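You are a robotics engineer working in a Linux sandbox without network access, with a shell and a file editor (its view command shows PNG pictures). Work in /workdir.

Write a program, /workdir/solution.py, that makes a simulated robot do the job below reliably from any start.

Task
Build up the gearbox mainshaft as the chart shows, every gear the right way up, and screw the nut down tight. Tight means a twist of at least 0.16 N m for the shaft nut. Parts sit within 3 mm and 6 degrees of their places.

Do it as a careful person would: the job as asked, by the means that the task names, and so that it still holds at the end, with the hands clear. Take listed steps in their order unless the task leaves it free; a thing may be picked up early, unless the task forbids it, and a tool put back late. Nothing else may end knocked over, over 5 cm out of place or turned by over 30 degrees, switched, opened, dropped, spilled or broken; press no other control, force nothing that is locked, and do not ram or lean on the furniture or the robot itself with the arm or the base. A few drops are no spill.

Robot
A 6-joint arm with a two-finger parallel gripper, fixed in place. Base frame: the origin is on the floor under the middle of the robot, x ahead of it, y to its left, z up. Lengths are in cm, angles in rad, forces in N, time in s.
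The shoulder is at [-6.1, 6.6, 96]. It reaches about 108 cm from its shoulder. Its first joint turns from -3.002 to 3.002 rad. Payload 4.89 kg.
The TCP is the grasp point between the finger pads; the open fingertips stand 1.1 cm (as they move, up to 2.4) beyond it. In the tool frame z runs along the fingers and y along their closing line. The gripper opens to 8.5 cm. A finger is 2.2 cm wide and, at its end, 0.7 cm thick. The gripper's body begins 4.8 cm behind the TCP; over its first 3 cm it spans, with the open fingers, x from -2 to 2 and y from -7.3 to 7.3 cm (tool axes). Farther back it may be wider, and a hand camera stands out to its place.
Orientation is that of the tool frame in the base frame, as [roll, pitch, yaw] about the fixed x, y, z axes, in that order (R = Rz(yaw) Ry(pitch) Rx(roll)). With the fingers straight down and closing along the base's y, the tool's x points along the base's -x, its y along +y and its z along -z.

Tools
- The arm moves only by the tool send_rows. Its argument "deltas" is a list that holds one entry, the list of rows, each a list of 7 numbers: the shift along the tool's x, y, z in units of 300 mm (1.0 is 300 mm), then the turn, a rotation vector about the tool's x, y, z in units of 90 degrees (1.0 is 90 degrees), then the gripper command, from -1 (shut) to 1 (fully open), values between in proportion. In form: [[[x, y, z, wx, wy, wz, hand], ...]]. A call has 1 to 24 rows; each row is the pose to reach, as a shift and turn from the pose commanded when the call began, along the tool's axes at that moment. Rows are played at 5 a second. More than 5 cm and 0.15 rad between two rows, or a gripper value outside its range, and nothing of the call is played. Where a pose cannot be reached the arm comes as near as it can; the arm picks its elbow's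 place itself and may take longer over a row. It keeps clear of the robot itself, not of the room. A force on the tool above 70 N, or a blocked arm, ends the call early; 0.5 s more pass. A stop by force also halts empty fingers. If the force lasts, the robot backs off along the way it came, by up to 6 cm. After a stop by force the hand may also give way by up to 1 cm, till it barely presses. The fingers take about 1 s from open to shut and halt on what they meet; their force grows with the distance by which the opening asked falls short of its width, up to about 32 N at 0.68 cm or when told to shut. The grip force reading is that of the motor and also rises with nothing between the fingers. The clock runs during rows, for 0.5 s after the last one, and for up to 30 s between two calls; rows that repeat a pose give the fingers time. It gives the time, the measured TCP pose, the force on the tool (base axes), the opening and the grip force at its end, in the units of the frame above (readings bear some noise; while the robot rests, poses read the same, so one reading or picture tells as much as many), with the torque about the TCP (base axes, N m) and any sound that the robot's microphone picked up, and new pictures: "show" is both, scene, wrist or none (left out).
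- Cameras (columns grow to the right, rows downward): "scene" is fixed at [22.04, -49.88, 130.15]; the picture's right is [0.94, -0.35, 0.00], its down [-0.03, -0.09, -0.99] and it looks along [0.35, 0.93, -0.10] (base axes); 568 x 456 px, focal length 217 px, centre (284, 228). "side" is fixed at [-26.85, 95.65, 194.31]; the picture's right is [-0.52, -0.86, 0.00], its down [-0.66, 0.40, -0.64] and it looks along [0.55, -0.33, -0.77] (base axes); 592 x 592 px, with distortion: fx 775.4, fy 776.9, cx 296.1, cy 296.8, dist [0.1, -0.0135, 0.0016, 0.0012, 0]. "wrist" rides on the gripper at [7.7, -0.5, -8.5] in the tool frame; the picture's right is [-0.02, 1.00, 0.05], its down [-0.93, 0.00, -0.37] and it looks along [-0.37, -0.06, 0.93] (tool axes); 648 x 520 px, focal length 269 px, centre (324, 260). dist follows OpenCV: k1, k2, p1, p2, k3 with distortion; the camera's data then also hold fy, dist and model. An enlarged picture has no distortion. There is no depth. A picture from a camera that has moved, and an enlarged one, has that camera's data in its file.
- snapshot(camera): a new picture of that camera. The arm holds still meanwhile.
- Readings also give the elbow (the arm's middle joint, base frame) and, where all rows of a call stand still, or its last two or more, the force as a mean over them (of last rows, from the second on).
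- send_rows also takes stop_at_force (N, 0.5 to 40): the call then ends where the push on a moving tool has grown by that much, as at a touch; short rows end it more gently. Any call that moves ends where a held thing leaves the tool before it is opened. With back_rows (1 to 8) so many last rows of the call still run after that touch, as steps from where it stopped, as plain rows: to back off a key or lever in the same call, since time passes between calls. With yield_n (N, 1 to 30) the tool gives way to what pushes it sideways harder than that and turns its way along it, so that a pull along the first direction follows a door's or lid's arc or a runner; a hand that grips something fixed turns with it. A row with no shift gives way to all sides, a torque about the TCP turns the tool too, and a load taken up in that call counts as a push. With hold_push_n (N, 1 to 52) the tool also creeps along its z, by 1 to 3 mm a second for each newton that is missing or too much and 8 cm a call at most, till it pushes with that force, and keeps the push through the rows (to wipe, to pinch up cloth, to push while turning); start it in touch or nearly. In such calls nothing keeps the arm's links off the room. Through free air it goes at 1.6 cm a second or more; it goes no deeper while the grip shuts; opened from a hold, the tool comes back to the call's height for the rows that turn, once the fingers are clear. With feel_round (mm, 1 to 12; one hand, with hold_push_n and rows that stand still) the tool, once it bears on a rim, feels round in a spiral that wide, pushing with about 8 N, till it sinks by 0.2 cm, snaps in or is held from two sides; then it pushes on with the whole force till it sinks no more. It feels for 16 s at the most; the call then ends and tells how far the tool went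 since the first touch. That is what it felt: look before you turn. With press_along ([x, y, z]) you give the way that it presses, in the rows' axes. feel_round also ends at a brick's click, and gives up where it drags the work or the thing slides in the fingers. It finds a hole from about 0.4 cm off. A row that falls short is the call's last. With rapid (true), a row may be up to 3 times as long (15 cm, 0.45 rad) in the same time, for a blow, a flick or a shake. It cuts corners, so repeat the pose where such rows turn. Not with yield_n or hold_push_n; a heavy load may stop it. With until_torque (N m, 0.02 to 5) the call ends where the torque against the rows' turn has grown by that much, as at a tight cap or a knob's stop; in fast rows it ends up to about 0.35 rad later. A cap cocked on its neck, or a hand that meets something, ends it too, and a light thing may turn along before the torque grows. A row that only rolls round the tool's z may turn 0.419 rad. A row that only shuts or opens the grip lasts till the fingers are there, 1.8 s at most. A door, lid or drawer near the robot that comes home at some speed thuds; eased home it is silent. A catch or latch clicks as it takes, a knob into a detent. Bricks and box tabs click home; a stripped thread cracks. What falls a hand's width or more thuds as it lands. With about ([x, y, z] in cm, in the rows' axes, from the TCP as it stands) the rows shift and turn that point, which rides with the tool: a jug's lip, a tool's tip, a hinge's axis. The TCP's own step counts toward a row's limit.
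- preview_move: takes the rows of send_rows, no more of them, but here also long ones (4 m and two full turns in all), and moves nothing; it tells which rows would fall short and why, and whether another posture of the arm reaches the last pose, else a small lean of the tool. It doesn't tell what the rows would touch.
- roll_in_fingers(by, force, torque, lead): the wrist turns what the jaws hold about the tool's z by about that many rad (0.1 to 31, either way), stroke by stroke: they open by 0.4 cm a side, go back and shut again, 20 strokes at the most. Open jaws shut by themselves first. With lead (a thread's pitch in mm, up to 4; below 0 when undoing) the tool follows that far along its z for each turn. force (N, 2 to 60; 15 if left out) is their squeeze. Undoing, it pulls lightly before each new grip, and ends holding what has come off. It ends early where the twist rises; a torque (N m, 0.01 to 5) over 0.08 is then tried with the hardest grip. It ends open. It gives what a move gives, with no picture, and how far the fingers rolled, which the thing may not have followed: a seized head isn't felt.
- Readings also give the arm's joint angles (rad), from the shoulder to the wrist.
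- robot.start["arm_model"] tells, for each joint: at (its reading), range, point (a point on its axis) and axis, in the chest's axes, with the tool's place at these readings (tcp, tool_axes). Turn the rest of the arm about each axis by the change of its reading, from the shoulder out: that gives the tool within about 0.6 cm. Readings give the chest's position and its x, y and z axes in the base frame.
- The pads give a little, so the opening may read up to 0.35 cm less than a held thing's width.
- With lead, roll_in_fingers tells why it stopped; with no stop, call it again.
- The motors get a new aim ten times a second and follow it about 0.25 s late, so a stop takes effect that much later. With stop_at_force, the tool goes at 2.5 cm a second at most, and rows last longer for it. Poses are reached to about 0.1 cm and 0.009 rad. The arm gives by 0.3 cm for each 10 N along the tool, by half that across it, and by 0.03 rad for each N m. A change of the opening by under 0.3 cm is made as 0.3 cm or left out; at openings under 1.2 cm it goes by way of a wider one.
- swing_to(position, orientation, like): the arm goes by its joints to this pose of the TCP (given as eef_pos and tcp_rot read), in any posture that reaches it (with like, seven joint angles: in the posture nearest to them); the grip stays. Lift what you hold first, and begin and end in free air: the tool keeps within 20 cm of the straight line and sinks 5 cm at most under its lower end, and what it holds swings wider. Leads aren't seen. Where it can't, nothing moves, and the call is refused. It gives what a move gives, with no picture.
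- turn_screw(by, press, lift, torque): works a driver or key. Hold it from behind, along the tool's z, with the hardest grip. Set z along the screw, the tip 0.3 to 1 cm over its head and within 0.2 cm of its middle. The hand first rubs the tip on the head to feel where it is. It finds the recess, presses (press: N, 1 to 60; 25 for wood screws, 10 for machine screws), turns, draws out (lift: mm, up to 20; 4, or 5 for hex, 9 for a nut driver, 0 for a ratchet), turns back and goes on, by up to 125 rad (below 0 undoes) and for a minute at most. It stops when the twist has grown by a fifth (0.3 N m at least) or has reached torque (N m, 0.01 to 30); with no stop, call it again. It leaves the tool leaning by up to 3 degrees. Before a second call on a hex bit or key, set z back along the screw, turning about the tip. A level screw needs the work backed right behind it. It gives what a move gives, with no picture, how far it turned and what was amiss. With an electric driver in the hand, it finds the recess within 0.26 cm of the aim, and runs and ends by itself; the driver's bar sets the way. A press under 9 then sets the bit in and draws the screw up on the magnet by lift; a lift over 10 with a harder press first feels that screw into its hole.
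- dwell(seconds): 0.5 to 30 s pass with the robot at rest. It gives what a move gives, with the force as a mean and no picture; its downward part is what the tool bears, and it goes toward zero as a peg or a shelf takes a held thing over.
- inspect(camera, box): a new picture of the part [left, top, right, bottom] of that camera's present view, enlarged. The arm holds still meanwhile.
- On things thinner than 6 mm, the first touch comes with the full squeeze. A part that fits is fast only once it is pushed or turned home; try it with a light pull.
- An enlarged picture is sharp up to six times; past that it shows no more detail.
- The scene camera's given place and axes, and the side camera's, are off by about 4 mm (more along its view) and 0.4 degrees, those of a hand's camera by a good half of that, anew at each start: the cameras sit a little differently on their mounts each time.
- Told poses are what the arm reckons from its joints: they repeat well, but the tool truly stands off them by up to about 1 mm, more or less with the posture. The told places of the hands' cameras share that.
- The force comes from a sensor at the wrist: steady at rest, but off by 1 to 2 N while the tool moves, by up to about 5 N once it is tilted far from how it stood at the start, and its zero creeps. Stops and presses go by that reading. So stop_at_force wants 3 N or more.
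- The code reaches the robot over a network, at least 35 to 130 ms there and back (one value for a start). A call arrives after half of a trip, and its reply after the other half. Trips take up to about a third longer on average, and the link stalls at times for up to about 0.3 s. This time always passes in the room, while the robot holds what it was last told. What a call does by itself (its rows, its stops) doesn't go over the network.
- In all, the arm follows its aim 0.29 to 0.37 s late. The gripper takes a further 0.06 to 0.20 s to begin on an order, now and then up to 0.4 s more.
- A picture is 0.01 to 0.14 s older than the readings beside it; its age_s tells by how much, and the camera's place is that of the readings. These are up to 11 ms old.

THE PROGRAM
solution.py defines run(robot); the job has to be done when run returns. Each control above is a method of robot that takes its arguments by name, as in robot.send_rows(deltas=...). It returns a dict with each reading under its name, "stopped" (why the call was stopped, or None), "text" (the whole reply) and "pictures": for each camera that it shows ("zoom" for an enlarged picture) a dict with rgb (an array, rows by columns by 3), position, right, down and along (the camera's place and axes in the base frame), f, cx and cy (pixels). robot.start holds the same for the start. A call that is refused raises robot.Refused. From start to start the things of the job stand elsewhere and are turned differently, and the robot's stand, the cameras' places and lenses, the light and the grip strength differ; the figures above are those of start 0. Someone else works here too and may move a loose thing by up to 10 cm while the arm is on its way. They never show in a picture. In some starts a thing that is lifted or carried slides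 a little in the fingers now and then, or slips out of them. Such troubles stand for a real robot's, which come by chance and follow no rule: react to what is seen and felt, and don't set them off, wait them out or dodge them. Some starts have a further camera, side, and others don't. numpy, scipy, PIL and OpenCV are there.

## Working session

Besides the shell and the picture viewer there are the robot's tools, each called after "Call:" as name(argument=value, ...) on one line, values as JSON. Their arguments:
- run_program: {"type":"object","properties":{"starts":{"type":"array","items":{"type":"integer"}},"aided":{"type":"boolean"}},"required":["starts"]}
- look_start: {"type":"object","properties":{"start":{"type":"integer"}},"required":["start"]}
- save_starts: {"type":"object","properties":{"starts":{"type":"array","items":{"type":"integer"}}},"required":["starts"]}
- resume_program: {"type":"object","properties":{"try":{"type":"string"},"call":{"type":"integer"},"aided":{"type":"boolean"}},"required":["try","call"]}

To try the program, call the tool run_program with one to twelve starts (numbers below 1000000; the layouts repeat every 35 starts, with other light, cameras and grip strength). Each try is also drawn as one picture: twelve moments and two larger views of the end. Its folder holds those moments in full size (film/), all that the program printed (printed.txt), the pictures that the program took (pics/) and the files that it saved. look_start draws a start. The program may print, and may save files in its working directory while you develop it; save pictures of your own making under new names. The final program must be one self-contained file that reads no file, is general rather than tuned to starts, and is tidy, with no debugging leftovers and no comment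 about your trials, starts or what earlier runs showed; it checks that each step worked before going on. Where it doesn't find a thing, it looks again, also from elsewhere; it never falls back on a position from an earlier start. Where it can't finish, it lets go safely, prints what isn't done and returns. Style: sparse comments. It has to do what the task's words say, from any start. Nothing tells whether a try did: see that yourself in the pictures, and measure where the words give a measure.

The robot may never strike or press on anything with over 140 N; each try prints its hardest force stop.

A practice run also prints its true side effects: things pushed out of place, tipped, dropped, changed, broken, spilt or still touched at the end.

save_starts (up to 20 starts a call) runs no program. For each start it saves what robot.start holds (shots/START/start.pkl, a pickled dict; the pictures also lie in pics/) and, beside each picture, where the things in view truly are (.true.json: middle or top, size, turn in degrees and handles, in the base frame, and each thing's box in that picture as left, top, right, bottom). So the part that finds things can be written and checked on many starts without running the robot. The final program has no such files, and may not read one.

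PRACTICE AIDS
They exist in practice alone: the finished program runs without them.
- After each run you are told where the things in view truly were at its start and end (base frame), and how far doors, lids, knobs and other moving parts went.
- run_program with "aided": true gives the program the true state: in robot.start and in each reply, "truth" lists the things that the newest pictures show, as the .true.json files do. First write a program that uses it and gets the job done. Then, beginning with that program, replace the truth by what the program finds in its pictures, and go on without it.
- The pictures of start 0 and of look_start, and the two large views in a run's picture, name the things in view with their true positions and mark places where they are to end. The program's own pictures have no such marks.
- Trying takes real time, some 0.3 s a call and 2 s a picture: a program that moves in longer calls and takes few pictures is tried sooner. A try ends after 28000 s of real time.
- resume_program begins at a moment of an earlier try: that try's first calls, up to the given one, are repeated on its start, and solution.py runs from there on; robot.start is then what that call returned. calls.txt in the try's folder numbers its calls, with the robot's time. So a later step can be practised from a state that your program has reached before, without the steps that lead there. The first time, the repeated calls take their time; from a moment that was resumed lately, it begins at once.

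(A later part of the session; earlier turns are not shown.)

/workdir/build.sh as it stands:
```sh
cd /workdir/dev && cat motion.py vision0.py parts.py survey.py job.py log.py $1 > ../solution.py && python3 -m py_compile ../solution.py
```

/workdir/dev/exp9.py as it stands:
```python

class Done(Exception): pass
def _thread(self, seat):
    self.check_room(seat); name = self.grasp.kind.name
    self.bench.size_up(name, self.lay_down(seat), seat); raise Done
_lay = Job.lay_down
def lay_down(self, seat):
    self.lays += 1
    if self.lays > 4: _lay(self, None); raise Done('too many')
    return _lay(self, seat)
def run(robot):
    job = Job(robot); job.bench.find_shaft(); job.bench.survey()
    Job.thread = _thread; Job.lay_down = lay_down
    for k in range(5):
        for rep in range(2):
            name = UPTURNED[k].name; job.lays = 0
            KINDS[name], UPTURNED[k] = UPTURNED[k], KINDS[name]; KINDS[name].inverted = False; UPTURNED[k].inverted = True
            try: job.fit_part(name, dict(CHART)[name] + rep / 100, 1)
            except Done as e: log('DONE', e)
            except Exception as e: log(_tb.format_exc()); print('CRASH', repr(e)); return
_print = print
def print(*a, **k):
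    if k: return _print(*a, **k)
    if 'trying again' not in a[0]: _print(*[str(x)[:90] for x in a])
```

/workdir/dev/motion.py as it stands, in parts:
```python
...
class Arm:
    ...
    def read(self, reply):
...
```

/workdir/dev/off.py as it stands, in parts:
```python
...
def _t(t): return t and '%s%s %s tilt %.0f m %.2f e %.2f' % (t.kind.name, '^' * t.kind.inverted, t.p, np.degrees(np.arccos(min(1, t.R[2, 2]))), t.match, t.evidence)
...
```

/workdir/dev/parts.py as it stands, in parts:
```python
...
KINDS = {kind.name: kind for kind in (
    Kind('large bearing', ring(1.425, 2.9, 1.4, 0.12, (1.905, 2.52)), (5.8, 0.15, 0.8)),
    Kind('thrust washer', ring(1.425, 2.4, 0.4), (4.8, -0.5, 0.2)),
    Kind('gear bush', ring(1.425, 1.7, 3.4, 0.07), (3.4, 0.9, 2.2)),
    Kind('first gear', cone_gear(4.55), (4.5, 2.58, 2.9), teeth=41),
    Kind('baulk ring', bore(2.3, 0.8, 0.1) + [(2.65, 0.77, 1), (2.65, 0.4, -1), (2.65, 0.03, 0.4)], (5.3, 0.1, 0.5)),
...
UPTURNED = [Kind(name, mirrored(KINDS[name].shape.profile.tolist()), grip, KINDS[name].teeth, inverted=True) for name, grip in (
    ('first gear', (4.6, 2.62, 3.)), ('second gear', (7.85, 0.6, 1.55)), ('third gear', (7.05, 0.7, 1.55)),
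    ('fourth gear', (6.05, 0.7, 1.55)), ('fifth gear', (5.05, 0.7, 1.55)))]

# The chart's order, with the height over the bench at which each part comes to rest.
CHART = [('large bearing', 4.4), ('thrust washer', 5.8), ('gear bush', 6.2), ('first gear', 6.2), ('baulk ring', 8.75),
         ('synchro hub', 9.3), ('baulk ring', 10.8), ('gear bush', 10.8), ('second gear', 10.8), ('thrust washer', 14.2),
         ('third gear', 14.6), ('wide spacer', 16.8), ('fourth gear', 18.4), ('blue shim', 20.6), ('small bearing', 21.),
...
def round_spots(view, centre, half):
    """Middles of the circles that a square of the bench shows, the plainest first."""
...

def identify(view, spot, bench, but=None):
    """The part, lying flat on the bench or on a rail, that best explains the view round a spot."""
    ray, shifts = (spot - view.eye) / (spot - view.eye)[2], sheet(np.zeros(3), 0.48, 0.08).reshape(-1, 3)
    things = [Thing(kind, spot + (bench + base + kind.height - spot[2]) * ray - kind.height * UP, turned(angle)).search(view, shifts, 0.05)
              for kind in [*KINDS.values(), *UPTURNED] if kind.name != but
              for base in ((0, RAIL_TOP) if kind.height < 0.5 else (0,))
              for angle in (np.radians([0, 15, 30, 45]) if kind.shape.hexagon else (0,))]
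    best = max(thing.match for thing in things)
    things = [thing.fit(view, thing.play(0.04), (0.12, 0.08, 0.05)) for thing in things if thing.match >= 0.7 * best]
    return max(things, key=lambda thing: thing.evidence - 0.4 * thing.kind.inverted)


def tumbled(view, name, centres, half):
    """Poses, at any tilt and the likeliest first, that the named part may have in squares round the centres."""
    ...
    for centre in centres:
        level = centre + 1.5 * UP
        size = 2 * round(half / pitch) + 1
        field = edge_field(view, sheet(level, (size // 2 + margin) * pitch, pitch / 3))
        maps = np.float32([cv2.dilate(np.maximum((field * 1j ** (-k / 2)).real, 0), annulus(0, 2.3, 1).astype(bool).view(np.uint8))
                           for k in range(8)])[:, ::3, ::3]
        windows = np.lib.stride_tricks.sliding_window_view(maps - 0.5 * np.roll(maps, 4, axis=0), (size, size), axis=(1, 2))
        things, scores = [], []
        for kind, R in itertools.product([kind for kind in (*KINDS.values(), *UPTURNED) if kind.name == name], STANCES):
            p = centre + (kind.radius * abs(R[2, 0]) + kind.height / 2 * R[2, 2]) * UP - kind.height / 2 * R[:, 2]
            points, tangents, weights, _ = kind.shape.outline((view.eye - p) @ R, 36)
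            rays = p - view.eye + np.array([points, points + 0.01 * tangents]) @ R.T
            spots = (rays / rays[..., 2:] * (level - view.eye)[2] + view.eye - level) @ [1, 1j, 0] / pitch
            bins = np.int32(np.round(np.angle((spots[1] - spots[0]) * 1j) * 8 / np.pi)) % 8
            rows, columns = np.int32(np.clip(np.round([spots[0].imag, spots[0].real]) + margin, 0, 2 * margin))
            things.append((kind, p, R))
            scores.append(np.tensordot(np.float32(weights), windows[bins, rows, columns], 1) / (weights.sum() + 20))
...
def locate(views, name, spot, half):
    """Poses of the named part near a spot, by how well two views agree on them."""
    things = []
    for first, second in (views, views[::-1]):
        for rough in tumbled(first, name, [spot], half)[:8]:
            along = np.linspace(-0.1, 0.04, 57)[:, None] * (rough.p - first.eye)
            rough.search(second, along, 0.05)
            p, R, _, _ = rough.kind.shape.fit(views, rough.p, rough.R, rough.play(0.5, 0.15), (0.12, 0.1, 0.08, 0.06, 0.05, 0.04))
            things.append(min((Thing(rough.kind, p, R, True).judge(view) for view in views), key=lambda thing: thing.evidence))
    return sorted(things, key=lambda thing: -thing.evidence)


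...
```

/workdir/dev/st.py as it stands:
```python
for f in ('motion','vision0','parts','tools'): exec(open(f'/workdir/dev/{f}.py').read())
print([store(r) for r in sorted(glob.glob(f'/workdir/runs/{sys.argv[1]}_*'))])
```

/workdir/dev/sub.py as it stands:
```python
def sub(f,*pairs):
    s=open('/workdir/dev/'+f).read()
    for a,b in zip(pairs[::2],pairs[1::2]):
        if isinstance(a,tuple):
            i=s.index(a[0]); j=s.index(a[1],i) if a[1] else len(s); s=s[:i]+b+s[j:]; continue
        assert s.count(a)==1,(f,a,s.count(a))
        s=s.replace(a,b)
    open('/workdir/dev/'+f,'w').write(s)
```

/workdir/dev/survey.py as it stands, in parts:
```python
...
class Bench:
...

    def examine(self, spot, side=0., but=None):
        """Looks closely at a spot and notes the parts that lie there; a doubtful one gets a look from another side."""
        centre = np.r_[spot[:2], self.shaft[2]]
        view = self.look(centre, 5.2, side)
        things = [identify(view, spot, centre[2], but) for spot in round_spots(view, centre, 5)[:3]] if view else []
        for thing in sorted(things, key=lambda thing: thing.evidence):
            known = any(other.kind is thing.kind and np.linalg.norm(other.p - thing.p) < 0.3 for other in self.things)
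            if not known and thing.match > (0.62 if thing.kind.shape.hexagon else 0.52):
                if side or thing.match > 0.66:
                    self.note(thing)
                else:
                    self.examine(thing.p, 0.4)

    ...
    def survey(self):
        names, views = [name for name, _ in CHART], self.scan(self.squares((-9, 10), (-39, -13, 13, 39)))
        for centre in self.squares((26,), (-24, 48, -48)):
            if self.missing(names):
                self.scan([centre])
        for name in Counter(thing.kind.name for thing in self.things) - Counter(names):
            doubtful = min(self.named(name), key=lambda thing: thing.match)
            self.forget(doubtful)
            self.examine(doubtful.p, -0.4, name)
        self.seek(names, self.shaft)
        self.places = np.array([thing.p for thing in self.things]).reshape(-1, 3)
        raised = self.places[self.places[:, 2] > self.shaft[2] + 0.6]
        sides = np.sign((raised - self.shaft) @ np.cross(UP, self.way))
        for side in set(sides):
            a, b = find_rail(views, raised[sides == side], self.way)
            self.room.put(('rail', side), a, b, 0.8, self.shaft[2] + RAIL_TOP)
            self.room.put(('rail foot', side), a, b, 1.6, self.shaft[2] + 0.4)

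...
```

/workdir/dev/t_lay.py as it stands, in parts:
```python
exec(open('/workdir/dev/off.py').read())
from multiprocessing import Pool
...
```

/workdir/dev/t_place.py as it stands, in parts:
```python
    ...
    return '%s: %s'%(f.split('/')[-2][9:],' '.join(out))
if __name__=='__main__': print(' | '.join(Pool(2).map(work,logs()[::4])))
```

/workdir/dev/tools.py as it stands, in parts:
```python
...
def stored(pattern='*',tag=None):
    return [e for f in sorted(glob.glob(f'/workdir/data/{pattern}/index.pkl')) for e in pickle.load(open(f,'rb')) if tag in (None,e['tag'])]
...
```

```bash
cd /workdir && python3 - <<'EOF'
exec(open('dev/sub.py').read())
sub('parts.py',"def identify(view, spot, bench, but=None):","def identify(view, spot, bench, kinds=FORMS):",
"              for kind in [*KINDS.values(), *UPTURNED] if kind.name != but\n              for base","              for kind in kinds for base",
"\n\n# The chart's order","\nFORMS = [*KINDS.values(), *UPTURNED]\n\n# The chart's order",
"[kind for kind in (*KINDS.values(), *UPTURNED) if kind.name == name]","[kind for kind in FORMS if kind.name == name]",
"""        for rough in tumbled(first, name, [spot], half)[:8]:
""","""        flat = [identify(first, middle, spot[2], [kind]) for middle in round_spots(first, spot, half + 3.5)[:2] for kind in FORMS if kind.name == name]
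        for rough in [thing for thing in flat if thing.match > 0.6] + tumbled(first, name, [spot], half)[:8]:
""")
sub('survey.py',"side=0., but=None):","side=0., kinds=FORMS):","centre[2], but) for","centre[2], kinds) for",
"self.examine(doubtful.p, -0.4, name)","self.examine(doubtful.p, -0.4, [kind for kind in FORMS if kind.name != name])")
sub('exp9.py',"; UPTURNED[k].inverted = True","; UPTURNED[k].inverted = True")
EOF
cat > /tmp/c.py <<'EOF'
exec(open('/workdir/dev/off.py').read())
from multiprocessing import Pool
cv2.setNumThreads(1)
E=stored('029*'); C=[(a,b) for h,a,b in zip(E,E[1:],E[2:]) if h['tag']=='hand' and a['tag']==b['tag']=='close']
def work(k):
    a,b=C[k]; n,spot,T=a['data'][:3]; t=locate([EV(a),EV(b)],n,spot,2)[0]
    tr=min((x for x in T+b['data'][2] if x['name']==n),key=lambda x:np.linalg.norm(x['centre']-spot),default=None)
    return '%s %.0f %s %s'%(a['run'][9:],a['clock'],_t(t).replace(str(t.p),''),tr and (t.middle-tr['centre'],tr['tilt']))
if __name__=='__main__': print('\n'.join(Pool(2).map(work,range(len(C)))).replace('array',''))
EOF
python3 /tmp/c.py
```

```text
67 160 first gear^  tilt 1 m 0.80 e 2.38 (([ 0.04,  0.02, -0.07]), 180)
67 208 first gear^  tilt 5 m 0.67 e 1.68 None
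67 256 first gear  tilt 0 m 0.77 e 2.24 (([-0.  , -0.05, -0.04]), 0)
67 308 first gear  tilt 5 m 0.68 e 1.77 (([-0.15,  0.04,  0.08]), 0)
67 356 second gear^  tilt 0 m 0.82 e 2.56 (([ 0.05,  0.  , -0.07]), 180)
67 395 second gear^  tilt 0 m 0.82 e 2.51 (([0.02, 0.03, 0.01]), 180)
67 439 second gear  tilt 5 m 0.71 e 1.86 (([ 0.06,  0.05, -0.19]), 0)
67 547 third gear^  tilt 8 m 0.75 e 1.49 (([ 0.11,  0.08, -0.15]), 180)
67 584 third gear^  tilt 0 m 0.91 e 2.13 (([-0.03, -0.  , -0.12]), 180)
76 144 first gear  tilt 0 m 0.86 e 2.78 (([-0.01, -0.06, -0.04]), 0)
76 188 first gear^  tilt 0 m 0.90 e 2.87 (([-0.02, -0.  ,  0.  ]), 180)
76 235 first gear^  tilt 0 m 0.89 e 2.81 None
76 280 first gear  tilt 0 m 0.87 e 2.80 (([ 0.03, -0.01, -0.01]), 0)
76 313 first gear  tilt 0 m 0.87 e 2.83 (([-0.04, -0.05,  0.04]), 0)
76 375 second gear^  tilt 0 m 0.87 e 2.80 (([-0.03,  0.02,  0.03]), 180)
76 411 second gear^  tilt 0 m 0.88 e 2.84 None
76 452 second gear  tilt 0 m 0.83 e 2.50 (([-0.03,  0.01,  0.01]), 0)
76 487 second gear  tilt 0 m 0.83 e 2.52 (([-0.01, -0.06, -0.  ]), 0)
76 528 third gear^  tilt 1 m 0.88 e 2.00 (([-0.07,  0.  , -0.  ]), 180)
76 561 third gear^  tilt 1 m 0.89 e 2.07 (([-0.09,  0.05,  0.07]), 180)
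76 603 third gear  tilt 0 m 0.87 e 2.75 (([-0.05, -0.03, -0.03]), 0)
76 638 third gear  tilt 1 m 0.83 e 2.53 (([-0.03, -0.03,  0.03]), 0)
76 682 fourth gear^  tilt 0 m 0.88 e 2.02 None
76 718 fourth gear^  tilt 0 m 0.93 e 2.20 None
76 757 fourth gear  tilt 0 m 0.79 e 2.30 (([-0.06,  0.02,  0.07]), 0)
76 796 fourth gear  tilt 0 m 0.84 e 2.60 (([0.01, 0.  , 0.05]), 0)
79 147 first gear^  tilt 1 m 0.77 e 2.19 (([ 0.09, -0.06, -0.11]), 180)
79 206 first gear^  tilt 0 m 0.64 e 1.52 None
79 251 first gear  tilt 0 m 0.86 e 2.73 (([ 0.08, -0.01, -0.13]), 0)
79 283 first gear  tilt 0 m 0.84 e 2.64 (([ 0.05, -0.07, -0.1 ]), 0)
79 325 second gear^  tilt 0 m 0.84 e 2.65 (([ 0.03, -0.06, -0.08]), 180)
79 361 second gear^  tilt 3 m 0.74 e 2.13 (([-0.06, -0.03, -0.01]), 180)
79 402 second gear  tilt 3 m 0.65 e 1.54 (([ 0.07, -0.  , -0.17]), 0)
79 437 second gear  tilt 0 m 0.79 e 2.28 (([ 0.05, -0.01, -0.05]), 0)
79 481 third gear^  tilt 0 m 0.89 e 2.06 (([ 0.11, -0.  , -0.06]), 180)
79 515 third gear^  tilt 0 m 0.81 e 1.73 (([ 0.09, -0.02, -0.01]), 180)
79 555 third gear  tilt 2 m 0.61 e 1.39 (([ 0.07,  0.02, -0.02]), 0)
79 593 third gear  tilt 0 m 0.80 e 2.39 (([ 0.05,  0.04, -0.04]), 0)
79 638 fourth gear^  tilt 0 m 0.48 e 0.49 (([ 0.12, -0.06, -0.06]), 180)
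79 686 fourth gear^  tilt 0 m 0.61 e 0.99 (([ 0.08, -0.07, -0.07]), 180)
79 726 fourth gear  tilt 0 m 0.62 e 1.43 (([ 0.04, -0.08, -0.05]), 0)
79 768 fourth gear  tilt 1 m 0.65 e 1.59 (([ 0.09, -0.05, -0.05]), 0)
79 807 fifth gear  tilt 1 m 0.81 e 2.40 None
80 170 first gear^  tilt 1 m 0.78 e 2.26 None
80 217 first gear^  tilt 1 m 0.75 e 2.11 None
80 434 first gear  tilt 0 m 0.79 e 2.36 (([-0.04, -0.13, -0.05]), 0)
80 466 first gear  tilt 3 m 0.77 e 2.28 (([-0.07, -0.16, -0.06]), 0)
80 507 second gear^  tilt 0 m 0.70 e 1.89 (([-0.13, -0.15,  0.06]), 180)
80 540 second gear^  tilt 1 m 0.69 e 1.84 (([-0.16, -0.05, -0.05]), 180)
80 643 second gear  tilt 1 m 0.77 e 2.21 (([-0.13, -0.15,  0.03]), 0)
80 686 third gear  tilt 99 m 0.08 e -0.35 (([-2.45, -1.57,  3.43]), 90)
80 742 third gear^  tilt 2 m 0.72 e 1.39 (([-0.11, -0.1 , -0.09]), 180)
80 783 third gear  tilt 2 m 0.76 e 2.14 (([-0.16, -0.1 , -0.08]), 0)
80 825 third gear  tilt 1 m 0.77 e 2.23 (([-0.13, -0.1 , -0.09]), 0)
80 867 fourth gear^  tilt 1 m 0.89 e 2.05 (([-0.12, -0.19, -0.07]), 180)
80 916 fourth gear^  tilt 1 m 0.90 e 2.09 (([-0.06, -0.16, -0.07]), 180)
80 960 fourth gear  tilt 2 m 0.76 e 2.19 (([-0.07, -0.13, -0.09]), 0)
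80 995 fourth gear  tilt 2 m 0.75 e 2.11 (([-0.11, -0.21, -0.04]), 0)
```

```bash
cd /workdir && awk '$1>217 && $1<300 || $1>540 && $1<745' runs/029_start80/log.txt | grep -v "look\|down \[\|shut\|lifted\|=====" | cut -c1-170
```

```text
 217.4 size_up [19.16 65.02 73.81] first gear^ [18.9  64.68 73.74] tilt 7 m 0.27 e -0.44
 217.4 DONE 
 225.9 size_up [ 41.16  55.02 100.81] first gear [ 41.53  55.88 105.12] tilt 69 m 0.09 e -0.58
 236.1 size_up [41.16 55.02 95.31] first gear [ 38.22  53.65 101.3 ] tilt 69 m 0.12 e -0.41
 246.1 size_up [41.16 55.02 88.01] first gear^ [40.04 55.75 92.19] tilt 87 m 0.14 e -0.60
 256.1 size_up [41.16 55.02 83.42] first gear [40.07 52.2  87.59] tilt 89 m 0.07 e -0.77
 266.1 size_up [41.16 55.02 80.02] first gear^ [38.95 55.09 83.13] tilt 92 m 0.17 e -0.51
 283.8 size_up [41.21 47.75 73.81] first gear [39.01 47.87 80.22] tilt 89 m 0.11 e -0.66
 540.5 size_up [59.16 39.02 73.81] second gear [59.16 38.85 73.75] tilt 1 m 0.69 e 1.84
 540.5 note second gear [59.16 38.85 73.81] tilt 0 m 0.00 e 0.00
 540.5 DONE 
 540.5   grasp lean 43 low 0.60 turn 0 free 2.00 world 43 roll 0 direct
 545.8 SETBACK it is not where it lay
 548.6 note second gear^ [62.02 45.6  73.79] tilt 0 m 0.86 e 2.71
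 558.3 size_up [62.02 45.6  73.81] second gear^ [61.96 45.59 73.74] tilt 2 m 0.72 e 1.99
 558.3 note second gear^ [61.96 45.59 73.81] tilt 0 m 0.00 e 0.00
 558.3   grasp lean 43 low 0.60 turn 21 free 2.00 world 43 roll 0 direct
 570.9   grasp lean 46 low 0.60 turn 0 free 1.35 world 46 roll 0 direct
 570.9   lay down at [59.16 39.02 73.81] True free 1.50
 577.0    TRAVEL STOPPED | F [-3.9 -1.2  7.8] T [-0.75, -0.65, -0.46] w 6.83 g 0.0 stopped in row 23: the held thing left the tool; the commanded pose is now the measured
 578.1    LOST | F [-3.4 -1.2  6.7] T [-0.58, -0.58, -0.39] w 6.83 g 0.0
 578.1 SETBACK it is not in the fingers
 581.9    lost at [56.81 43.39 85.68] now true [  5.39   2.41 -11.88] tilt 180
 587.2   SEATED [ 0.02 -0.01  0.63] m 0.13 true [ 21.14 -18.12 -10.82] tilt 0
 589.7   SEATED [-0.    0.02  0.62] m 0.15 true [ 21.14 -18.12 -10.82] tilt 0
 597.4 find_chart [43.62 79.8  73.81] rel [15.55 19.45] angle 1
 601.2 note second gear [62.13 36.75 73.8 ] tilt 0 m 0.89 e 2.85
 608.6 size_up [62.13 36.75 73.81] second gear [62.18 36.77 73.74] tilt 0 m 0.77 e 2.19
 608.6 note second gear [62.18 36.77 73.81] tilt 0 m 0.00 e 0.00
 608.6   grasp lean 46 low 0.60 turn 0 free 1.35 world 46 roll 0 direct
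 621.6   grasp lean 46 low 0.60 turn 14 free 1.35 world 46 roll 0 direct
 621.6   lay down at [53.16 37.02 73.81] False free 1.34
 625.3   in hand [ 0.12 -0.02  0.04] tilt -0.1 m 0.83 true [ 0.11 -0.01  0.01] tilt 0 
 631.8    STOP z 0.05 off [0.03 0.04] | F [-3.   3.1 -3.4] T [-0.39, -0.22, -0.33] w 7.84 g 40.2 stopped in row 10: the force on the tool changed by as much as was asked;
 642.6 size_up [53.16 37.02 73.81] second gear [52.95 36.94 73.83] tilt 1 m 0.77 e 2.21
 642.6 note second gear [52.95 36.94 73.81] tilt 0 m 0.00 e 0.00
 642.6 DONE 
 642.6   grasp lean 40 low 0.15 turn 28 free 0.75 world 40 roll 0 direct
 657.1   grasp lean 44 low 0.70 turn 56 free 1.71 world 44 roll 0 direct
 657.1   lay down at [63.16 33.02 73.81] True free 0.90
 666.5   in hand [-0.36  0.02  0.01] tilt 14.2 m 0.91 true [ 0.5  -0.99 -1.43] tilt 110 SLID
 672.5    STOP z 0.22 off [-0.2   0.06] | F [-3.  -1.3  3.2] T [-0.58, -0.47, -0.32] w 6.99 g 39.1 stopped in row 9: the force on the tool changed by as much as was asked
 685.6 size_up [63.16 33.02 73.81] third gear [63.1  34.2  77.44] tilt 76 m 0.10 e -0.87
 703.8 size_up [63.58 36.41 73.81] third gear^ [63.2  37.37 77.34] tilt 90 m 0.63 e 0.50
 703.8 note third gear [63.84 35.27 77.35] tilt 90 m 0.63 e 0.50
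 703.8   grasp lean 44 low 0.70 turn 87 free 0.98 world 47 roll -5 direct
 718.6   in hand [-0.04  0.02 -0.01] tilt -0.0 m 0.62 true [-0.24  1.02 -1.  ] tilt 90 
 718.6   grasp lean 44 low 0.70 turn 56 free 1.71 world 44 roll 0 direct
 718.6   lay down at [63.16 33.02 73.81] False free 1.45
 725.5   in hand [-0.04 -0.    0.01] tilt 0.1 m 0.83 true [ 0.06 -0.1   0.02] tilt 180 
 731.6    STOP z 0.02 off [ 0.03 -0.03] | F [-3.1 -0.3  0.9] T [-0.33, -0.22, -0.23] w 7.04 g 39.8 stopped in row 10: the force on the tool changed by as much as was aske
 742.2 size_up [63.16 33.02 73.81] third gear [63.15 32.89 73.81] tilt 2 m 0.72 e 1.39
 742.2 note third gear [63.15 32.89 73.81] tilt 0 m 0.00 e 0.00
 742.2 DONE 
 742.2   grasp lean 40 low 0.70 turn 0 free 1.48 world 40 roll 0 direct
```

```bash
cd /workdir && sh build.sh && python3 dev/lint.py solution.py | grep -v "unused local" | head; df -h /workdir | tail -1
```

```text
unused globals {'run', '_time'}
unused attrs set()
/dev/vda        252G   12G   70G  14% /
```

Call:
run_program(starts=[114,115,82,83,84,85,86,87,88,89])

```text
start 114: the program ran to its end; ended at 2590 s after 1221 calls; force stops 0; side effects: none; picture: runs/030_start114/film.png
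truly, at the start (base frame, cm): large bearing middle [58.9, -10.4, 74.7], turned 83.0 degrees; thrust washer middle [38.0, 12.5, 75.4], turned -40.0 degrees; gear bush middle [98.4, -8.2, 75.7], turned -4.0 degrees; first gear middle [77.9, -17.4, 75.7], turned -179.0 degrees; baulk ring middle [66.8, 16.2, 74.4], turned 156.0 degrees; synchro hub middle [84.6, -5.5, 74.9], turned -21.0 degrees; baulk ring middle [86.3, -26.4, 74.4], turned 174.0 degrees; gear bush middle [53.0, -2.8, 75.7], turned -112.0 degrees; second gear middle [65.2, 5.5, 75.7], turned -83.0 degrees; thrust washer middle [42.8, 18.3, 75.4], turned -39.0 degrees; third gear middle [48.1, 10.2, 75.1], turned -25.0 degrees; wide spacer middle [88.4, -32.1, 74.8], turned 168.0 degrees; fourth gear middle [89.6, -18.8, 75.1], turned 154.0 degrees; blue shim middle [47.4, 24.3, 75.4], turned -40.0 degrees; small bearing middle [104.2, -24.3, 74.6], turned 146.0 degrees; narrow spacer middle [57.6, 19.7, 74.5], turned 13.0 degrees
truly, at the end (base frame, cm): large bearing middle [72.4, -2.6, 79.1], turned 21.0 degrees; first gear middle [72.3, -2.6, 81.9], turned -169.0 degrees; synchro hub middle [72.4, -2.6, 84.2], turned -167.0 degrees; baulk ring middle [72.4, -2.6, 85.2], turned -88.0 degrees; second gear middle [72.4, -2.6, 86.5], turned -67.0 degrees; third gear middle [72.4, -2.6, 89.7], turned -13.0 degrees; wide spacer middle [72.4, -2.6, 91.6], turned -159.0 degrees; fourth gear middle [72.4, -2.6, 93.5], turned 147.0 degrees; small bearing middle [72.4, -2.6, 95.6], turned 155.0 degrees; fifth gear middle [72.4, -2.6, 98.3], turned -130.0 degrees; lock washer middle [72.4, -2.6, 99.6], turned -93.0 degrees; shaft nut middle [84.3, -28.3, 75.3], turned 82.0 degrees
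large bearing: it is not in the fingers; trying again
large bearing: it is not in the fingers; trying again
wide spacer: it is not in the fingers; trying again
shaft nut: it is not in the fingers; trying again
shaft nut: it is not in the fingers; trying again
Stopped at the shaft nut: it was not found. Not done: shaft nut.

start 115: the program ran to its end; ended at 1223 s after 539 calls; force stops 0; side effects: none; picture: runs/030_start115/film.png
truly, at the start (base frame, cm): large bearing middle [55.5, 55.5, 74.6], turned 63.0 degrees; thrust washer middle [12.9, 80.9, 75.3], turned -58.0 degrees; gear bush middle [13.4, 94.4, 75.6], turned 120.0 degrees; first gear middle [63.2, 46.4, 75.5], turned 147.0 degrees; baulk ring middle [69.6, 37.0, 74.3], turned -62.0 degrees; synchro hub middle [22.8, 56.2, 74.8], turned 134.0 degrees; baulk ring middle [35.0, 35.5, 74.3], turned 35.0 degrees; gear bush middle [47.7, 61.4, 75.6], turned 105.0 degrees; second gear middle [52.1, 33.0, 75.5], turned -152.0 degrees; thrust washer middle [18.6, 84.7, 75.3], turned -58.0 degrees; third gear middle [22.8, 73.9, 75.0], turned -59.0 degrees; wide spacer middle [29.3, 52.0, 74.7], turned 155.0 degrees; fourth gear middle [30.6, 63.1, 75.0], turned -86.0 degrees; blue shim middle [23.3, 86.9, 75.3], turned -61.0 degrees; small bearing middle [37.3, 80.8, 74.5], turned 173.0 degrees; narrow spacer middle [40.2, 68.7, 74.4], turned 153.0 degrees
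truly, at the end (base frame, cm): large bearing middle [41.2, 55.1, 79.0], turned 65.0 degrees; thrust washer middle [41.3, 55.2, 88.3], turned -55.0 degrees; gear bush middle [41.3, 55.1, 86.4], turned 101.0 degrees; first gear middle [41.3, 55.1, 81.7], turned 164.0 degrees; baulk ring middle [41.2, 55.1, 85.1], turned -50.0 degrees; synchro hub middle [41.3, 55.1, 84.1], turned 126.0 degrees; baulk ring middle [41.3, 55.1, 83.0], turned 47.0 degrees; gear bush middle [41.3, 55.2, 81.8], turned -13.0 degrees; second gear middle [41.2, 55.0, 86.3], turned -107.0 degrees; thrust washer middle [41.2, 55.1, 79.9], turned -51.0 degrees; third gear middle [41.3, 55.1, 89.6], turned -81.0 degrees; wide spacer middle [41.2, 55.1, 91.5], turned 148.0 degrees; fourth gear middle [41.3, 55.1, 93.4], turned -27.0 degrees; blue shim middle [41.2, 55.1, 94.7], turned -62.0 degrees; small bearing middle [41.3, 55.1, 95.5], turned -159.0 degrees; narrow spacer middle [41.2, 55.1, 96.6], turned -125.0 degrees
The mainshaft is built up and its nut is tight.

start 82: the program ran to its end; ended at 1215 s after 530 calls; force stops 0; side effects: none; picture: runs/030_start82/film.png
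truly, at the start (base frame, cm): large bearing middle [75.0, 44.5, 75.2], turned -144.0 degrees; thrust washer middle [24.7, 78.3, 75.9], turned -59.0 degrees; gear bush middle [47.4, 68.2, 76.2], turned -48.0 degrees; first gear middle [40.2, 48.7, 76.2], turned -28.0 degrees; baulk ring middle [25.2, 90.1, 74.9], turned 18.0 degrees; synchro hub middle [75.8, 32.1, 75.4], turned -98.0 degrees; baulk ring middle [51.8, 32.8, 74.9], turned 100.0 degrees; gear bush middle [57.4, 75.3, 76.2], turned -122.0 degrees; second gear middle [61.1, 42.1, 76.2], turned -148.0 degrees; thrust washer middle [30.4, 81.1, 75.9], turned -59.0 degrees; third gear middle [37.8, 62.5, 75.6], turned -74.0 degrees; wide spacer middle [56.6, 23.0, 75.3], turned 122.0 degrees; fourth gear middle [65.0, 31.3, 75.6], turned -169.0 degrees; blue shim middle [38.0, 86.2, 75.9], turned -59.0 degrees; small bearing middle [60.5, 56.4, 75.1], turned 42.0 degrees; narrow spacer middle [59.2, 18.5, 75.0], turned 34.0 degrees
truly, at the end (base frame, cm): large bearing middle [52.9, 52.5, 79.6], turned 133.0 degrees; thrust washer middle [52.9, 52.6, 88.9], turned -61.0 degrees; gear bush middle [52.9, 52.5, 82.4], turned -68.0 degrees; first gear middle [52.9, 52.5, 82.4], turned -32.0 degrees; baulk ring middle [52.9, 52.6, 85.7], turned -1.0 degrees; synchro hub middle [52.9, 52.6, 84.7], turned -96.0 degrees; baulk ring middle [52.9, 52.6, 83.6], turned 115.0 degrees; gear bush middle [52.9, 52.6, 87.0], turned -76.0 degrees; second gear middle [52.9, 52.6, 87.0], turned -172.0 degrees; thrust washer middle [52.8, 52.6, 80.5], turned -51.0 degrees; third gear middle [52.9, 52.6, 90.2], turned -89.0 degrees; wide spacer middle [52.9, 52.6, 92.1], turned -169.0 degrees; fourth gear middle [52.9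, 52.6, 94.0], turned -149.0 degrees; blue shim middle [52.9, 52.6, 95.3], turned -62.0 degrees; small bearing middle [52.9, 52.6, 96.1], turned -118.0 degrees; narrow spacer middle [52.9, 52.6, 97.2], turned 65.0 degrees
The mainshaft is built up and its nut is tight.

start 83: the program ran to its end; ended at 1295 s after 584 calls; force stops 0; side effects: none; picture: runs/030_start83/film.png
truly, at the start (base frame, cm): large bearing middle [46.8, 63.5, 75.6], turned -158.0 degrees; thrust washer middle [46.4, 74.2, 76.3], turned -75.0 degrees; gear bush middle [52.8, 37.2, 76.6], turned 65.0 degrees; first gear middle [54.4, 52.7, 76.6], turned -50.0 degrees; baulk ring middle [64.6, 1.3, 75.3], turned 146.0 degrees; synchro hub middle [68.1, 70.1, 75.8], turned -90.0 degrees; baulk ring middle [64.6, 55.2, 75.3], turned -150.0 degrees; gear bush middle [52.7, 87.8, 76.6], turned 76.0 degrees; second gear middle [64.3, 28.0, 76.6], turned -130.0 degrees; thrust washer middle [54.2, 75.8, 76.3], turned -76.0 degrees; third gear middle [81.9, 13.4, 76.0], turned -33.0 degrees; wide spacer middle [52.7, 31.7, 75.7], turned -141.0 degrees; fourth gear middle [87.6, 32.2, 76.0], turned 67.0 degrees; blue shim middle [61.8, 78.0, 76.3], turned -75.0 degrees; small bearing middle [78.6, 38.4, 75.5], turned -12.0 degrees; narrow spacer middle [76.2, 31.6, 75.4], turned -142.0 degrees
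truly, at the end (base frame, cm): thrust washer middle [66.8, 41.6, 89.3], turned -70.0 degrees; first gear middle [66.7, 41.6, 82.8], turned -87.0 degrees; baulk ring middle [66.7, 41.5, 86.1], turned -175.0 degrees; synchro hub middle [66.7, 41.6, 85.1], turned -85.0 degrees; gear bush middle [66.7, 41.6, 87.4], turned 71.0 degrees; second gear middle [66.7, 41.5, 87.4], turned -155.0 degrees; third gear middle [66.7, 41.6, 90.6], turned -66.0 degrees; fourth gear middle [66.7, 41.6, 94.4], turned 64.0 degrees; small bearing middle [66.7, 41.6, 96.5], turned -56.0 degrees; narrow spacer middle [66.7, 41.6, 97.6], turned -132.0 degrees; fifth gear middle [66.7, 41.6, 99.2], turned 71.0 degrees; lock washer middle [66.7, 41.6, 100.5], turned -60.0 degrees; shaft nut middle [66.7, 41.6, 101.5], turned 114.0 degrees
first gear: it is not in the fingers; trying again
gear bush: it is not in the fingers; trying again
The mainshaft is built up and its nut is tight.

start 84: the program ran to its end; ended at 1354 s after 596 calls; force stops 0; side effects: none; picture: runs/030_start84/film.png
truly, at the start (base frame, cm): large bearing middle [78.8, 37.4, 74.5], turned 133.0 degrees; thrust washer middle [35.3, 74.8, 75.2], turned -57.0 degrees; gear bush middle [59.4, 22.4, 75.5], turned 39.0 degrees; first gear middle [55.5, 32.5, 75.5], turned -73.0 degrees; baulk ring middle [40.2, 29.5, 74.2], turned 75.0 degrees; synchro hub middle [32.1, 48.6, 74.7], turned -82.0 degrees; baulk ring middle [57.7, 52.7, 74.2], turned 32.0 degrees; gear bush middle [51.0, 57.2, 75.5], turned -120.0 degrees; second gear middle [40.6, 51.0, 75.5], turned 159.0 degrees; thrust washer middle [30.2, 71.5, 75.2], turned -59.0 degrees; third gear middle [36.1, 64.2, 74.9],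 turned -83.0 degrees; wide spacer middle [76.8, 22.1, 74.6], turned -110.0 degrees; fourth gear middle [35.2, 38.7, 74.9], turned -167.0 degrees; blue shim middle [21.0, 66.6, 75.2], turned -59.0 degrees; small bearing middle [70.6, 26.6, 74.4], turned -124.0 degrees; narrow spacer middle [56.3, 8.5, 74.3], turned 38.0 degrees
truly, at the end (base frame, cm): large bearing middle [51.3, 41.6, 78.9], turned 144.0 degrees; thrust washer middle [51.3, 41.6, 79.8], turned -65.0 degrees; gear bush middle [51.3, 41.6, 86.3], turned 60.0 degrees; first gear middle [51.3, 41.5, 81.7], turned -64.0 degrees; baulk ring middle [51.3, 41.6, 85.0], turned 81.0 degrees; synchro hub middle [51.3, 41.6, 84.0], turned -100.0 degrees; baulk ring middle [51.4, 41.5, 83.0], turned -85.0 degrees; gear bush middle [51.3, 41.5, 81.7], turned -87.0 degrees; second gear middle [51.4, 41.6, 86.3], turned -173.0 degrees; thrust washer middle [51.4, 41.6, 88.2], turned -63.0 degrees; third gear middle [51.3, 41.6, 89.5], turned -108.0 degrees; wide spacer middle [51.4, 41.6, 91.4], turned -84.0 degrees; fourth gear middle [51.3, 41.6, 93.3], turned -175.0 degrees; blue shim middle [51.4, 41.6, 94.6], turned -73.0 degrees; small bearing middle [51.4, 41.6, 95.4], turned -105.0 degrees; narrow spacer middle [51.3, 41.6, 96.5], turned 73.0 degrees
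thrust washer: it is not where it lay; trying again
thrust washer: it has shifted too far in the fingers; trying again
The mainshaft is built up and its nut is tight.

start 85: the program ran to its end; ended at 1238 s after 566 calls; force stops 0; side effects: none; picture: runs/030_start85/film.png
truly, at the start (base frame, cm): large bearing middle [15.4, 57.6, 75.0], turned -120.0 degrees; thrust washer middle [-7.1, 93.3, 75.7], turned -29.0 degrees; gear bush middle [32.1, 75.2, 76.0], turned 175.0 degrees; first gear middle [40.2, 71.9, 76.0], turned 127.0 degrees; baulk ring middle [30.8, 50.3, 74.8], turned -67.0 degrees; synchro hub middle [-3.9, 78.2, 75.2], turned -114.0 degrees; baulk ring middle [-22.4, 89.0, 74.8], turned -135.0 degrees; gear bush middle [-12.5, 75.2, 76.0], turned 8.0 degrees; second gear middle [40.3, 51.9, 76.0], turned 131.0 degrees; thrust washer middle [-10.7, 88.6, 75.7], turned -37.0 degrees; third gear middle [25.4, 56.1, 75.4], turned -32.0 degrees; wide spacer middle [9.9, 74.1, 75.1], turned -62.0 degrees; fourth gear middle [2.0, 67.4, 75.4], turned 66.0 degrees; blue shim middle [-13.4, 83.3, 75.7], turned -50.0 degrees; small bearing middle [50.8, 43.3, 74.9], turned 143.0 degrees; narrow spacer middle [2.9, 85.7, 74.8], turned 73.0 degrees
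truly, at the end (base frame, cm): large bearing middle [21.7, 70.7, 79.4], turned -120.0 degrees; thrust washer middle [21.7, 70.7, 80.3], turned -37.0 degrees; gear bush middle [21.7, 70.7, 82.2], turned 55.0 degrees; first gear middle [21.7, 70.7, 82.2], turned 163.0 degrees; baulk ring middle [21.7, 70.8, 83.5], turned 27.0 degrees; synchro hub middle [21.7, 70.8, 84.5], turned -99.0 degrees; baulk ring middle [21.8, 70.7, 85.6], turned -167.0 degrees; gear bush middle [21.7, 70.7, 86.8], turned -19.0 degrees; second gear middle [21.8, 70.7, 86.8], turned 153.0 degrees; thrust washer middle [21.7, 70.8, 88.7], turned -30.0 degrees; third gear middle [21.7, 70.7, 90.0], turned -23.0 degrees; wide spacer middle [21.8, 70.7, 91.9], turned 6.0 degrees; fourth gear middle [21.7, 70.7, 93.8], turned 51.0 degrees; blue shim middle [21.7, 70.7, 95.1], turned -57.0 degrees; small bearing middle [21.7, 70.8, 95.9], turned -77.0 degrees; narrow spacer middle [21.7, 70.7, 97.0], turned 57.0 degrees
first gear: it is not in the fingers; trying again
first gear: it is not in the fingers; trying again
The mainshaft is built up and its nut is tight.

start 86: the program ran to its end; ended at 1244 s after 584 calls; force stops 0; side effects: none; picture: runs/030_start86/film.png
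truly, at the start (base frame, cm): large bearing middle [63.4, -58.1, 75.6], turned -27.0 degrees; thrust washer middle [86.7, -19.8, 76.3], turned -135.0 degrees; gear bush middle [84.0, -8.6, 76.6], turned 145.0 degrees; first gear middle [64.3, -32.1, 76.6], turned -122.0 degrees; baulk ring middle [72.5, -45.0, 75.3], turned -139.0 degrees; synchro hub middle [41.2, -51.1, 75.8], turned 17.0 degrees; baulk ring middle [96.9, -15.6, 75.3], turned -161.0 degrees; gear bush middle [44.5, -45.3, 76.6], turned -158.0 degrees; second gear middle [51.9, -57.2, 76.6], turned -139.0 degrees; thrust washer middle [79.4, -14.3, 76.3], turned -125.0 degrees; third gear middle [63.1, -75.0, 76.0], turned -133.0 degrees; wide spacer middle [48.1, -34.3, 75.7], turned 164.0 degrees; fourth gear middle [53.9, -37.0, 76.0], turned 154.0 degrees; blue shim middle [34.4, -68.6, 76.3], turned -121.0 degrees; small bearing middle [37.7, -61.3, 75.5], turned 143.0 degrees; narrow spacer middle [30.4, -62.2, 75.4], turned -73.0 degrees
truly, at the end (base frame, cm): large bearing middle [59.4, -44.9, 80.0], turned -121.0 degrees; first gear middle [59.5, -44.9, 82.8], turned -133.0 degrees; synchro hub middle [59.4, -44.9, 85.1], turned 34.0 degrees; second gear middle [59.4, -44.9, 87.4], turned -135.0 degrees; third gear middle [59.4, -44.9, 90.6], turned -130.0 degrees; fourth gear middle [59.4, -44.9, 94.4], turned 167.0 degrees; small bearing middle [59.4, -44.8, 96.5], turned 166.0 degrees; narrow spacer middle [59.4, -44.9, 97.6], turned -44.0 degrees; fifth gear middle [59.4, -44.9, 99.2], turned -42.0 degrees; lock washer middle [59.5, -44.9, 100.5], turned -152.0 degrees; shaft nut middle [59.4, -44.9, 101.5], turned -81.0 degrees
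fourth gear: it is not in the fingers; trying again
fifth gear: it is not in the fingers; trying again
The mainshaft is built up and its nut is tight.

start 87: the program ran to its end; ended at 1281 s after 554 calls; force stops 0; side effects: none; picture: runs/030_start87/film.png
truly, at the start (base frame, cm): large bearing middle [20.2, 72.0, 74.4], turned -61.0 degrees; thrust washer middle [14.0, 77.1, 75.1], turned -45.0 degrees; gear bush middle [18.2, 66.1, 75.4], turned -41.0 degrees; first gear middle [36.6, 66.6, 75.4], turned -60.0 degrees; baulk ring middle [39.2, 51.5, 74.2], turned -134.0 degrees; synchro hub middle [28.2, 58.8, 74.6], turned 45.0 degrees; baulk ring middle [45.9, 75.1, 74.2], turned 103.0 degrees; gear bush middle [76.3, 48.4, 75.4], turned 20.0 degrees; second gear middle [52.8, 37.1, 75.4], turned 54.0 degrees; thrust washer middle [18.7, 81.5, 75.1], turned -46.0 degrees; third gear middle [61.0, 51.3, 74.8], turned 105.0 degrees; wide spacer middle [54.4, 22.2, 74.5], turned 2.0 degrees; fourth gear middle [71.9, 58.0, 74.8], turned -12.0 degrees; blue shim middle [23.7, 85.2, 75.1], turned -55.0 degrees; small bearing middle [51.8, 67.7, 74.3], turned -5.0 degrees; narrow spacer middle [34.0, 45.0, 74.2], turned 115.0 degrees
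truly, at the end (base frame, cm): large bearing middle [46.2, 56.6, 78.8], turned -86.0 degrees; thrust washer middle [46.3, 56.7, 88.1], turned -52.0 degrees; gear bush middle [46.2, 56.6, 81.6], turned -65.0 degrees; first gear middle [46.2, 56.6, 81.6], turned -71.0 degrees; baulk ring middle [46.2, 56.6, 82.9], turned -135.0 degrees; synchro hub middle [46.2, 56.6, 83.9], turned 32.0 degrees; baulk ring middle [46.2, 56.6, 85.0], turned 149.0 degrees; gear bush middle [46.2, 56.6, 86.2], turned 38.0 degrees; second gear middle [46.2, 56.6, 86.2], turned 72.0 degrees; thrust washer middle [46.2, 56.7, 79.7], turned -46.0 degrees; third gear middle [46.2, 56.6, 89.4], turned 81.0 degrees; wide spacer middle [46.3, 56.6, 91.3], turned 35.0 degrees; fourth gear middle [46.2, 56.6, 93.2], turned -1.0 degrees; blue shim middle [46.2, 56.6, 94.5], turned -74.0 degrees; small bearing middle [46.2, 56.6, 95.3], turned -113.0 degrees; narrow spacer middle [46.3, 56.6, 96.4], turned 116.0 degrees
thrust washer: it has shifted too far in the fingers; trying again
The mainshaft is built up and its nut is tight.

start 88: the program ran to its end; ended at 1200 s after 529 calls; force stops 0; side effects: none; picture: runs/030_start88/film.png
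truly, at the start (base frame, cm): large bearing middle [33.4, 55.9, 75.3], turned -103.0 degrees; thrust washer middle [37.4, 72.0, 76.0], turned -77.0 degrees; gear bush middle [42.4, 56.7, 76.3], turned -168.0 degrees; first gear middle [67.4, 31.0, 76.3], turned -66.0 degrees; baulk ring middle [79.2, 32.3, 75.0], turned -164.0 degrees; synchro hub middle [69.5, 17.0, 75.5], turned -58.0 degrees; baulk ring middle [59.4, -3.8, 75.0], turned -33.0 degrees; gear bush middle [44.5, 33.0, 76.3], turned 144.0 degrees; second gear middle [87.0, 28.7, 76.3], turned -76.0 degrees; thrust washer middle [45.2, 73.7, 76.0], turned -77.0 degrees; third gear middle [53.5, 51.7, 75.7], turned -101.0 degrees; wide spacer middle [43.8, 21.1, 75.4], turned 131.0 degrees; fourth gear middle [43.8, 47.8, 75.7], turned -4.0 degrees; blue shim middle [52.5, 75.4, 76.0], turned -77.0 degrees; small bearing middle [51.1, 61.7, 75.2], turned -16.0 degrees; narrow spacer middle [37.1, 41.3, 75.1], turned 98.0 degrees
truly, at the end (base frame, cm): large bearing middle [56.1, 38.8, 79.7], turned -129.0 degrees; thrust washer middle [56.2, 38.8, 89.0], turned -65.0 degrees; gear bush middle [56.1, 38.7, 87.1], turned 172.0 degrees; first gear middle [56.0, 38.7, 82.5], turned -56.0 degrees; baulk ring middle [56.1, 38.7, 83.7], turned -153.0 degrees; synchro hub middle [56.1, 38.8, 84.8], turned -35.0 degrees; baulk ring middle [56.1, 38.7, 85.8], turned 11.0 degrees; gear bush middle [56.1, 38.8, 82.5], turned 146.0 degrees; second gear middle [56.1, 38.7, 87.1], turned -60.0 degrees; thrust washer middle [56.1, 38.8, 80.6], turned -62.0 degrees; third gear middle [56.1, 38.8, 90.3], turned -60.0 degrees; wide spacer middle [56.1, 38.8, 92.2], turned 152.0 degrees; fourth gear middle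 [56.1, 38.8, 94.1], turned -17.0 degrees; blue shim middle [56.1, 38.8, 95.4], turned -65.0 degrees; small bearing middle [56.1, 38.8, 96.2], turned -35.0 degrees; narrow spacer middle [56.1, 38.8, 97.3], turned 85.0 degrees
The mainshaft is built up and its nut is tight.

start 89: the program ran to its end; ended at 1243 s after 544 calls; force stops 0; side effects: none; picture: runs/030_start89/film.png
truly, at the start (base frame, cm): large bearing middle [65.9, 59.0, 74.1], turned 127.0 degrees; thrust washer middle [3.5, 82.5, 74.8], turned -40.0 degrees; gear bush middle [35.6, 44.9, 75.1], turned -134.0 degrees; first gear middle [26.6, 72.6, 75.0], turned 61.0 degrees; baulk ring middle [27.7, 56.0, 73.8], turned -128.0 degrees; synchro hub middle [8.2, 71.7, 74.3], turned -88.0 degrees; baulk ring middle [23.9, 84.7, 73.8], turned -52.0 degrees; gear bush middle [51.8, 69.2, 75.1], turned 32.0 degrees; second gear middle [45.6, 51.6, 75.0], turned -170.0 degrees; thrust washer middle [10.1, 88.7, 74.8], turned -45.0 degrees; third gear middle [54.4, 57.1, 74.5], turned 0.0 degrees; wide spacer middle [40.7, 73.6, 74.2], turned -148.0 degrees; fourth gear middle [30.9, 80.9, 74.5], turned 3.0 degrees; blue shim middle [14.1, 93.5, 74.8], turned -44.0 degrees; small bearing middle [21.1, 62.5, 74.0], turned -72.0 degrees; narrow spacer middle [53.7, 28.8, 73.9], turned -51.0 degrees
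truly, at the end (base frame, cm): large bearing middle [37.1, 64.8, 78.5], turned 111.0 degrees; thrust washer middle [37.1, 64.9, 87.8], turned -42.0 degrees; gear bush middle [37.1, 64.8, 85.9], turned -123.0 degrees; first gear middle [37.2, 64.9, 81.2], turned 50.0 degrees; baulk ring middle [37.2, 64.8, 82.5], turned -131.0 degrees; synchro hub middle [37.1, 64.9, 83.6], turned -112.0 degrees; baulk ring middle [37.1, 64.8, 84.6], turned -19.0 degrees; gear bush middle [37.2, 64.8, 81.3], turned -45.0 degrees; second gear middle [37.1, 64.8, 85.8], turned -157.0 degrees; thrust washer middle [37.1, 64.8, 79.4], turned -42.0 degrees; third gear middle [37.1, 64.8, 89.1], turned 14.0 degrees; wide spacer middle [37.1, 64.9, 91.0], turned 84.0 degrees; fourth gear middle [37.1, 64.8, 92.9], turned 57.0 degrees; blue shim middle [37.1, 64.9, 94.2], turned -61.0 degrees; small bearing middle [37.1, 64.8, 95.0], turned -84.0 degrees; narrow spacer middle [37.1, 64.9, 96.1], turned -14.0 degrees
large bearing: it is not in the fingers; trying again
blue shim: it is not where it lay; trying again
The mainshaft is built up and its nut is tight.
```

```bash
cd /workdir && cp solution.py dev/solution_030.py && python3 dev/st.py 030; grep -n -A60 -m1 "===== shaft nut" runs/030_start114/log.txt | grep -v "down \[\|lifted\|=====" | cut -c1-160 | head -42
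```

```text
[290, 58, 57, 64, 70, 61, 63, 61, 57, 59]
382-1184.4   grasp lean 0 low 0.30 turn 24 free 5.26 world 0 roll 0 direct
383-1189.0   look [ 0.06 -0.01  0.07] m 0.90 
385-1194.6    shut | F [-0.2  0.3  1.1] T [-0.04, 0.01, 0.0] w 2.68 g 28.9
387-1198.1    TRAVEL STOPPED | F [-0.1  0.   0.5] T [0.0, -0.02, 0.0] w 1.77 g 0.1 heard: thud stopped in row 5: the held thing left the tool; the commanded pos
388-1199.6    LOST | F [-0.3  0.4  0.8] T [-0.06, -0.05, 0.0] w 1.77 g 0.1
389-1199.6 SETBACK it is not in the fingers
391-1203.4    lost at [ 87.3  -29.38  89.6 ] now 
392-1211.6 find_chart [64.59 30.08 73.91] rel [20.21 26.86] angle -2
393-1215.5 note shaft nut [ 86.12 -29.14  73.91] tilt 0 m 0.88 e 1.27
394-1222.0 size_up [ 86.12 -29.14  73.91] shaft nut [ 86.17 -29.14  73.87] tilt 1 m 0.85 e 1.20
395-1222.0 note shaft nut [ 86.17 -29.14  73.91] tilt 0 m 0.00 e 0.00
396-1222.0   grasp lean 0 low 0.30 turn 22 free 5.82 world 0 roll 0 direct
397-1227.0   look [ 0.01 -0.01  0.07] m 0.89 
399-1232.8    shut | F [-0.6  0.4  0.9] T [-0.05, -0.06, 0.01] w 2.68 g 31.6
401-1234.5    LOST | F [-0.4 -0.3  0.4] T [0.04, -0.07, -0.02] w 1.64 g 0.0 stopped in row 4: the held thing left the tool; the commanded pose is now the measur
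402-1234.5 SETBACK it is not in the fingers
404-1238.3    lost at [ 86.16 -29.17  80.45] now 
405-1246.5 find_chart [64.59 30.08 73.91] rel [20.21 26.86] angle -2
406-1259.3 size_up [ 95.39 -26.5   73.91] shaft nut [ 95.99 -24.8   74.86] tilt 65 m 0.30 e -0.12
407-1268.3 size_up [ 95.35 -24.65  73.91] shaft nut [ 95.66 -26.96  77.65] tilt 102 m 0.19 e -0.36
408-1277.2 size_up [ 75.47 -30.89  73.91] shaft nut [ 73.56 -30.19  75.76] tilt 104 m 0.08 e -0.38
409-1286.9 size_up [ 72.33  -2.64 100.81] shaft nut [ 70.96  -2.64 100.51] tilt 40 m 0.14 e -0.35
410-1310.3 size_up [ 94.9  -29.74  73.91] shaft nut [ 95.03 -27.97  75.47] tilt 74 m 0.20 e -0.21
411-1319.1 size_up [ 83.04 -39.96  73.91] shaft nut [ 83.37 -41.88  75.99] tilt 72 m 0.02 e -0.46
412-1333.5 size_up [ 96.43 -23.31  73.91] shaft nut [ 96.35 -24.48  74.75] tilt 63 m 0.33 e -0.04
413-1343.4 size_up [78.74 -7.79 73.91] shaft nut [77.12 -5.83 79.02] tilt 83 m 0.40 e 0.10
414-1371.7 size_up [ 93.4  -51.59  73.91] shaft nut [ 92.38 -51.01  75.69] tilt 70 m 0.15 e -0.27
415-1379.5 size_up [ 94.62 -50.45  73.91] shaft nut [ 91.84 -50.35  75.37] tilt 90 m 0.02 e -0.46
416-1387.3 size_up [ 92.74 -50.18  73.91] shaft nut [ 90.32 -50.22  74.98] tilt 77 m 0.15 e -0.28
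417-1400.3 size_up [109.38 -47.72  73.91] shaft nut [109.05 -49.38  75.13] tilt 55 m 0.18 e -0.24
418-1407.3 size_up [119.39 -35.76  73.91] shaft nut [119.99 -37.37  74.79] tilt 50 m 0.15 e -0.28
419-1413.0 size_up [112.23 -44.65  73.91] shaft nut [112.66 -42.16  76.21] tilt 47 m 0.27 e -0.18
420-1428.4 size_up [91.95  1.92 73.91] shaft nut [90.58  3.48 76.15] tilt 91 m 0.09 e -0.33
421-1437.2 size_up [102.44   9.63  73.91] shaft nut [101.49   7.57  75.75] tilt 88 m 0.14 e -0.29
422-1445.7 size_up [98.66  5.74 73.91] shaft nut [98.67  4.81 76.44] tilt 85 m 0.14 e -0.29
423-1474.4 size_up [ 50.26 -11.5   73.91] shaft nut [ 51.96 -13.41  75.57] tilt 102 m 0.09 e -0.35
424-1483.6 size_up [ 55.17 -15.67  73.91] shaft nut [ 56.31 -17.61  74.82] tilt 72 m 0.11 e -0.54
425-1501.1 size_up [64.05 -4.43 73.91] shaft nut [62.92 -4.2  75.35] tilt 97 m 0.15 e -0.28
426-1510.1 size_up [65.14 -0.69 73.91] shaft nut [64.47 -1.58 76.82] tilt 78 m 0.25 e -0.22
427-1521.8 size_up [131.68 -21.24  73.91] shaft nut [131.45 -21.35  74.53] tilt 47 m 0.16 e -0.24
428-1527.1 size_up [127.38 -26.37  73.91] shaft nut [126.19 -25.16  75.9 ] tilt 38 m 0.24 e -0.26
429-1532.3 size_up [124.87 -28.63  73.91] shaft nut [124.62 -29.39  74.86] tilt 52 m 0.08 e -0.38
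```

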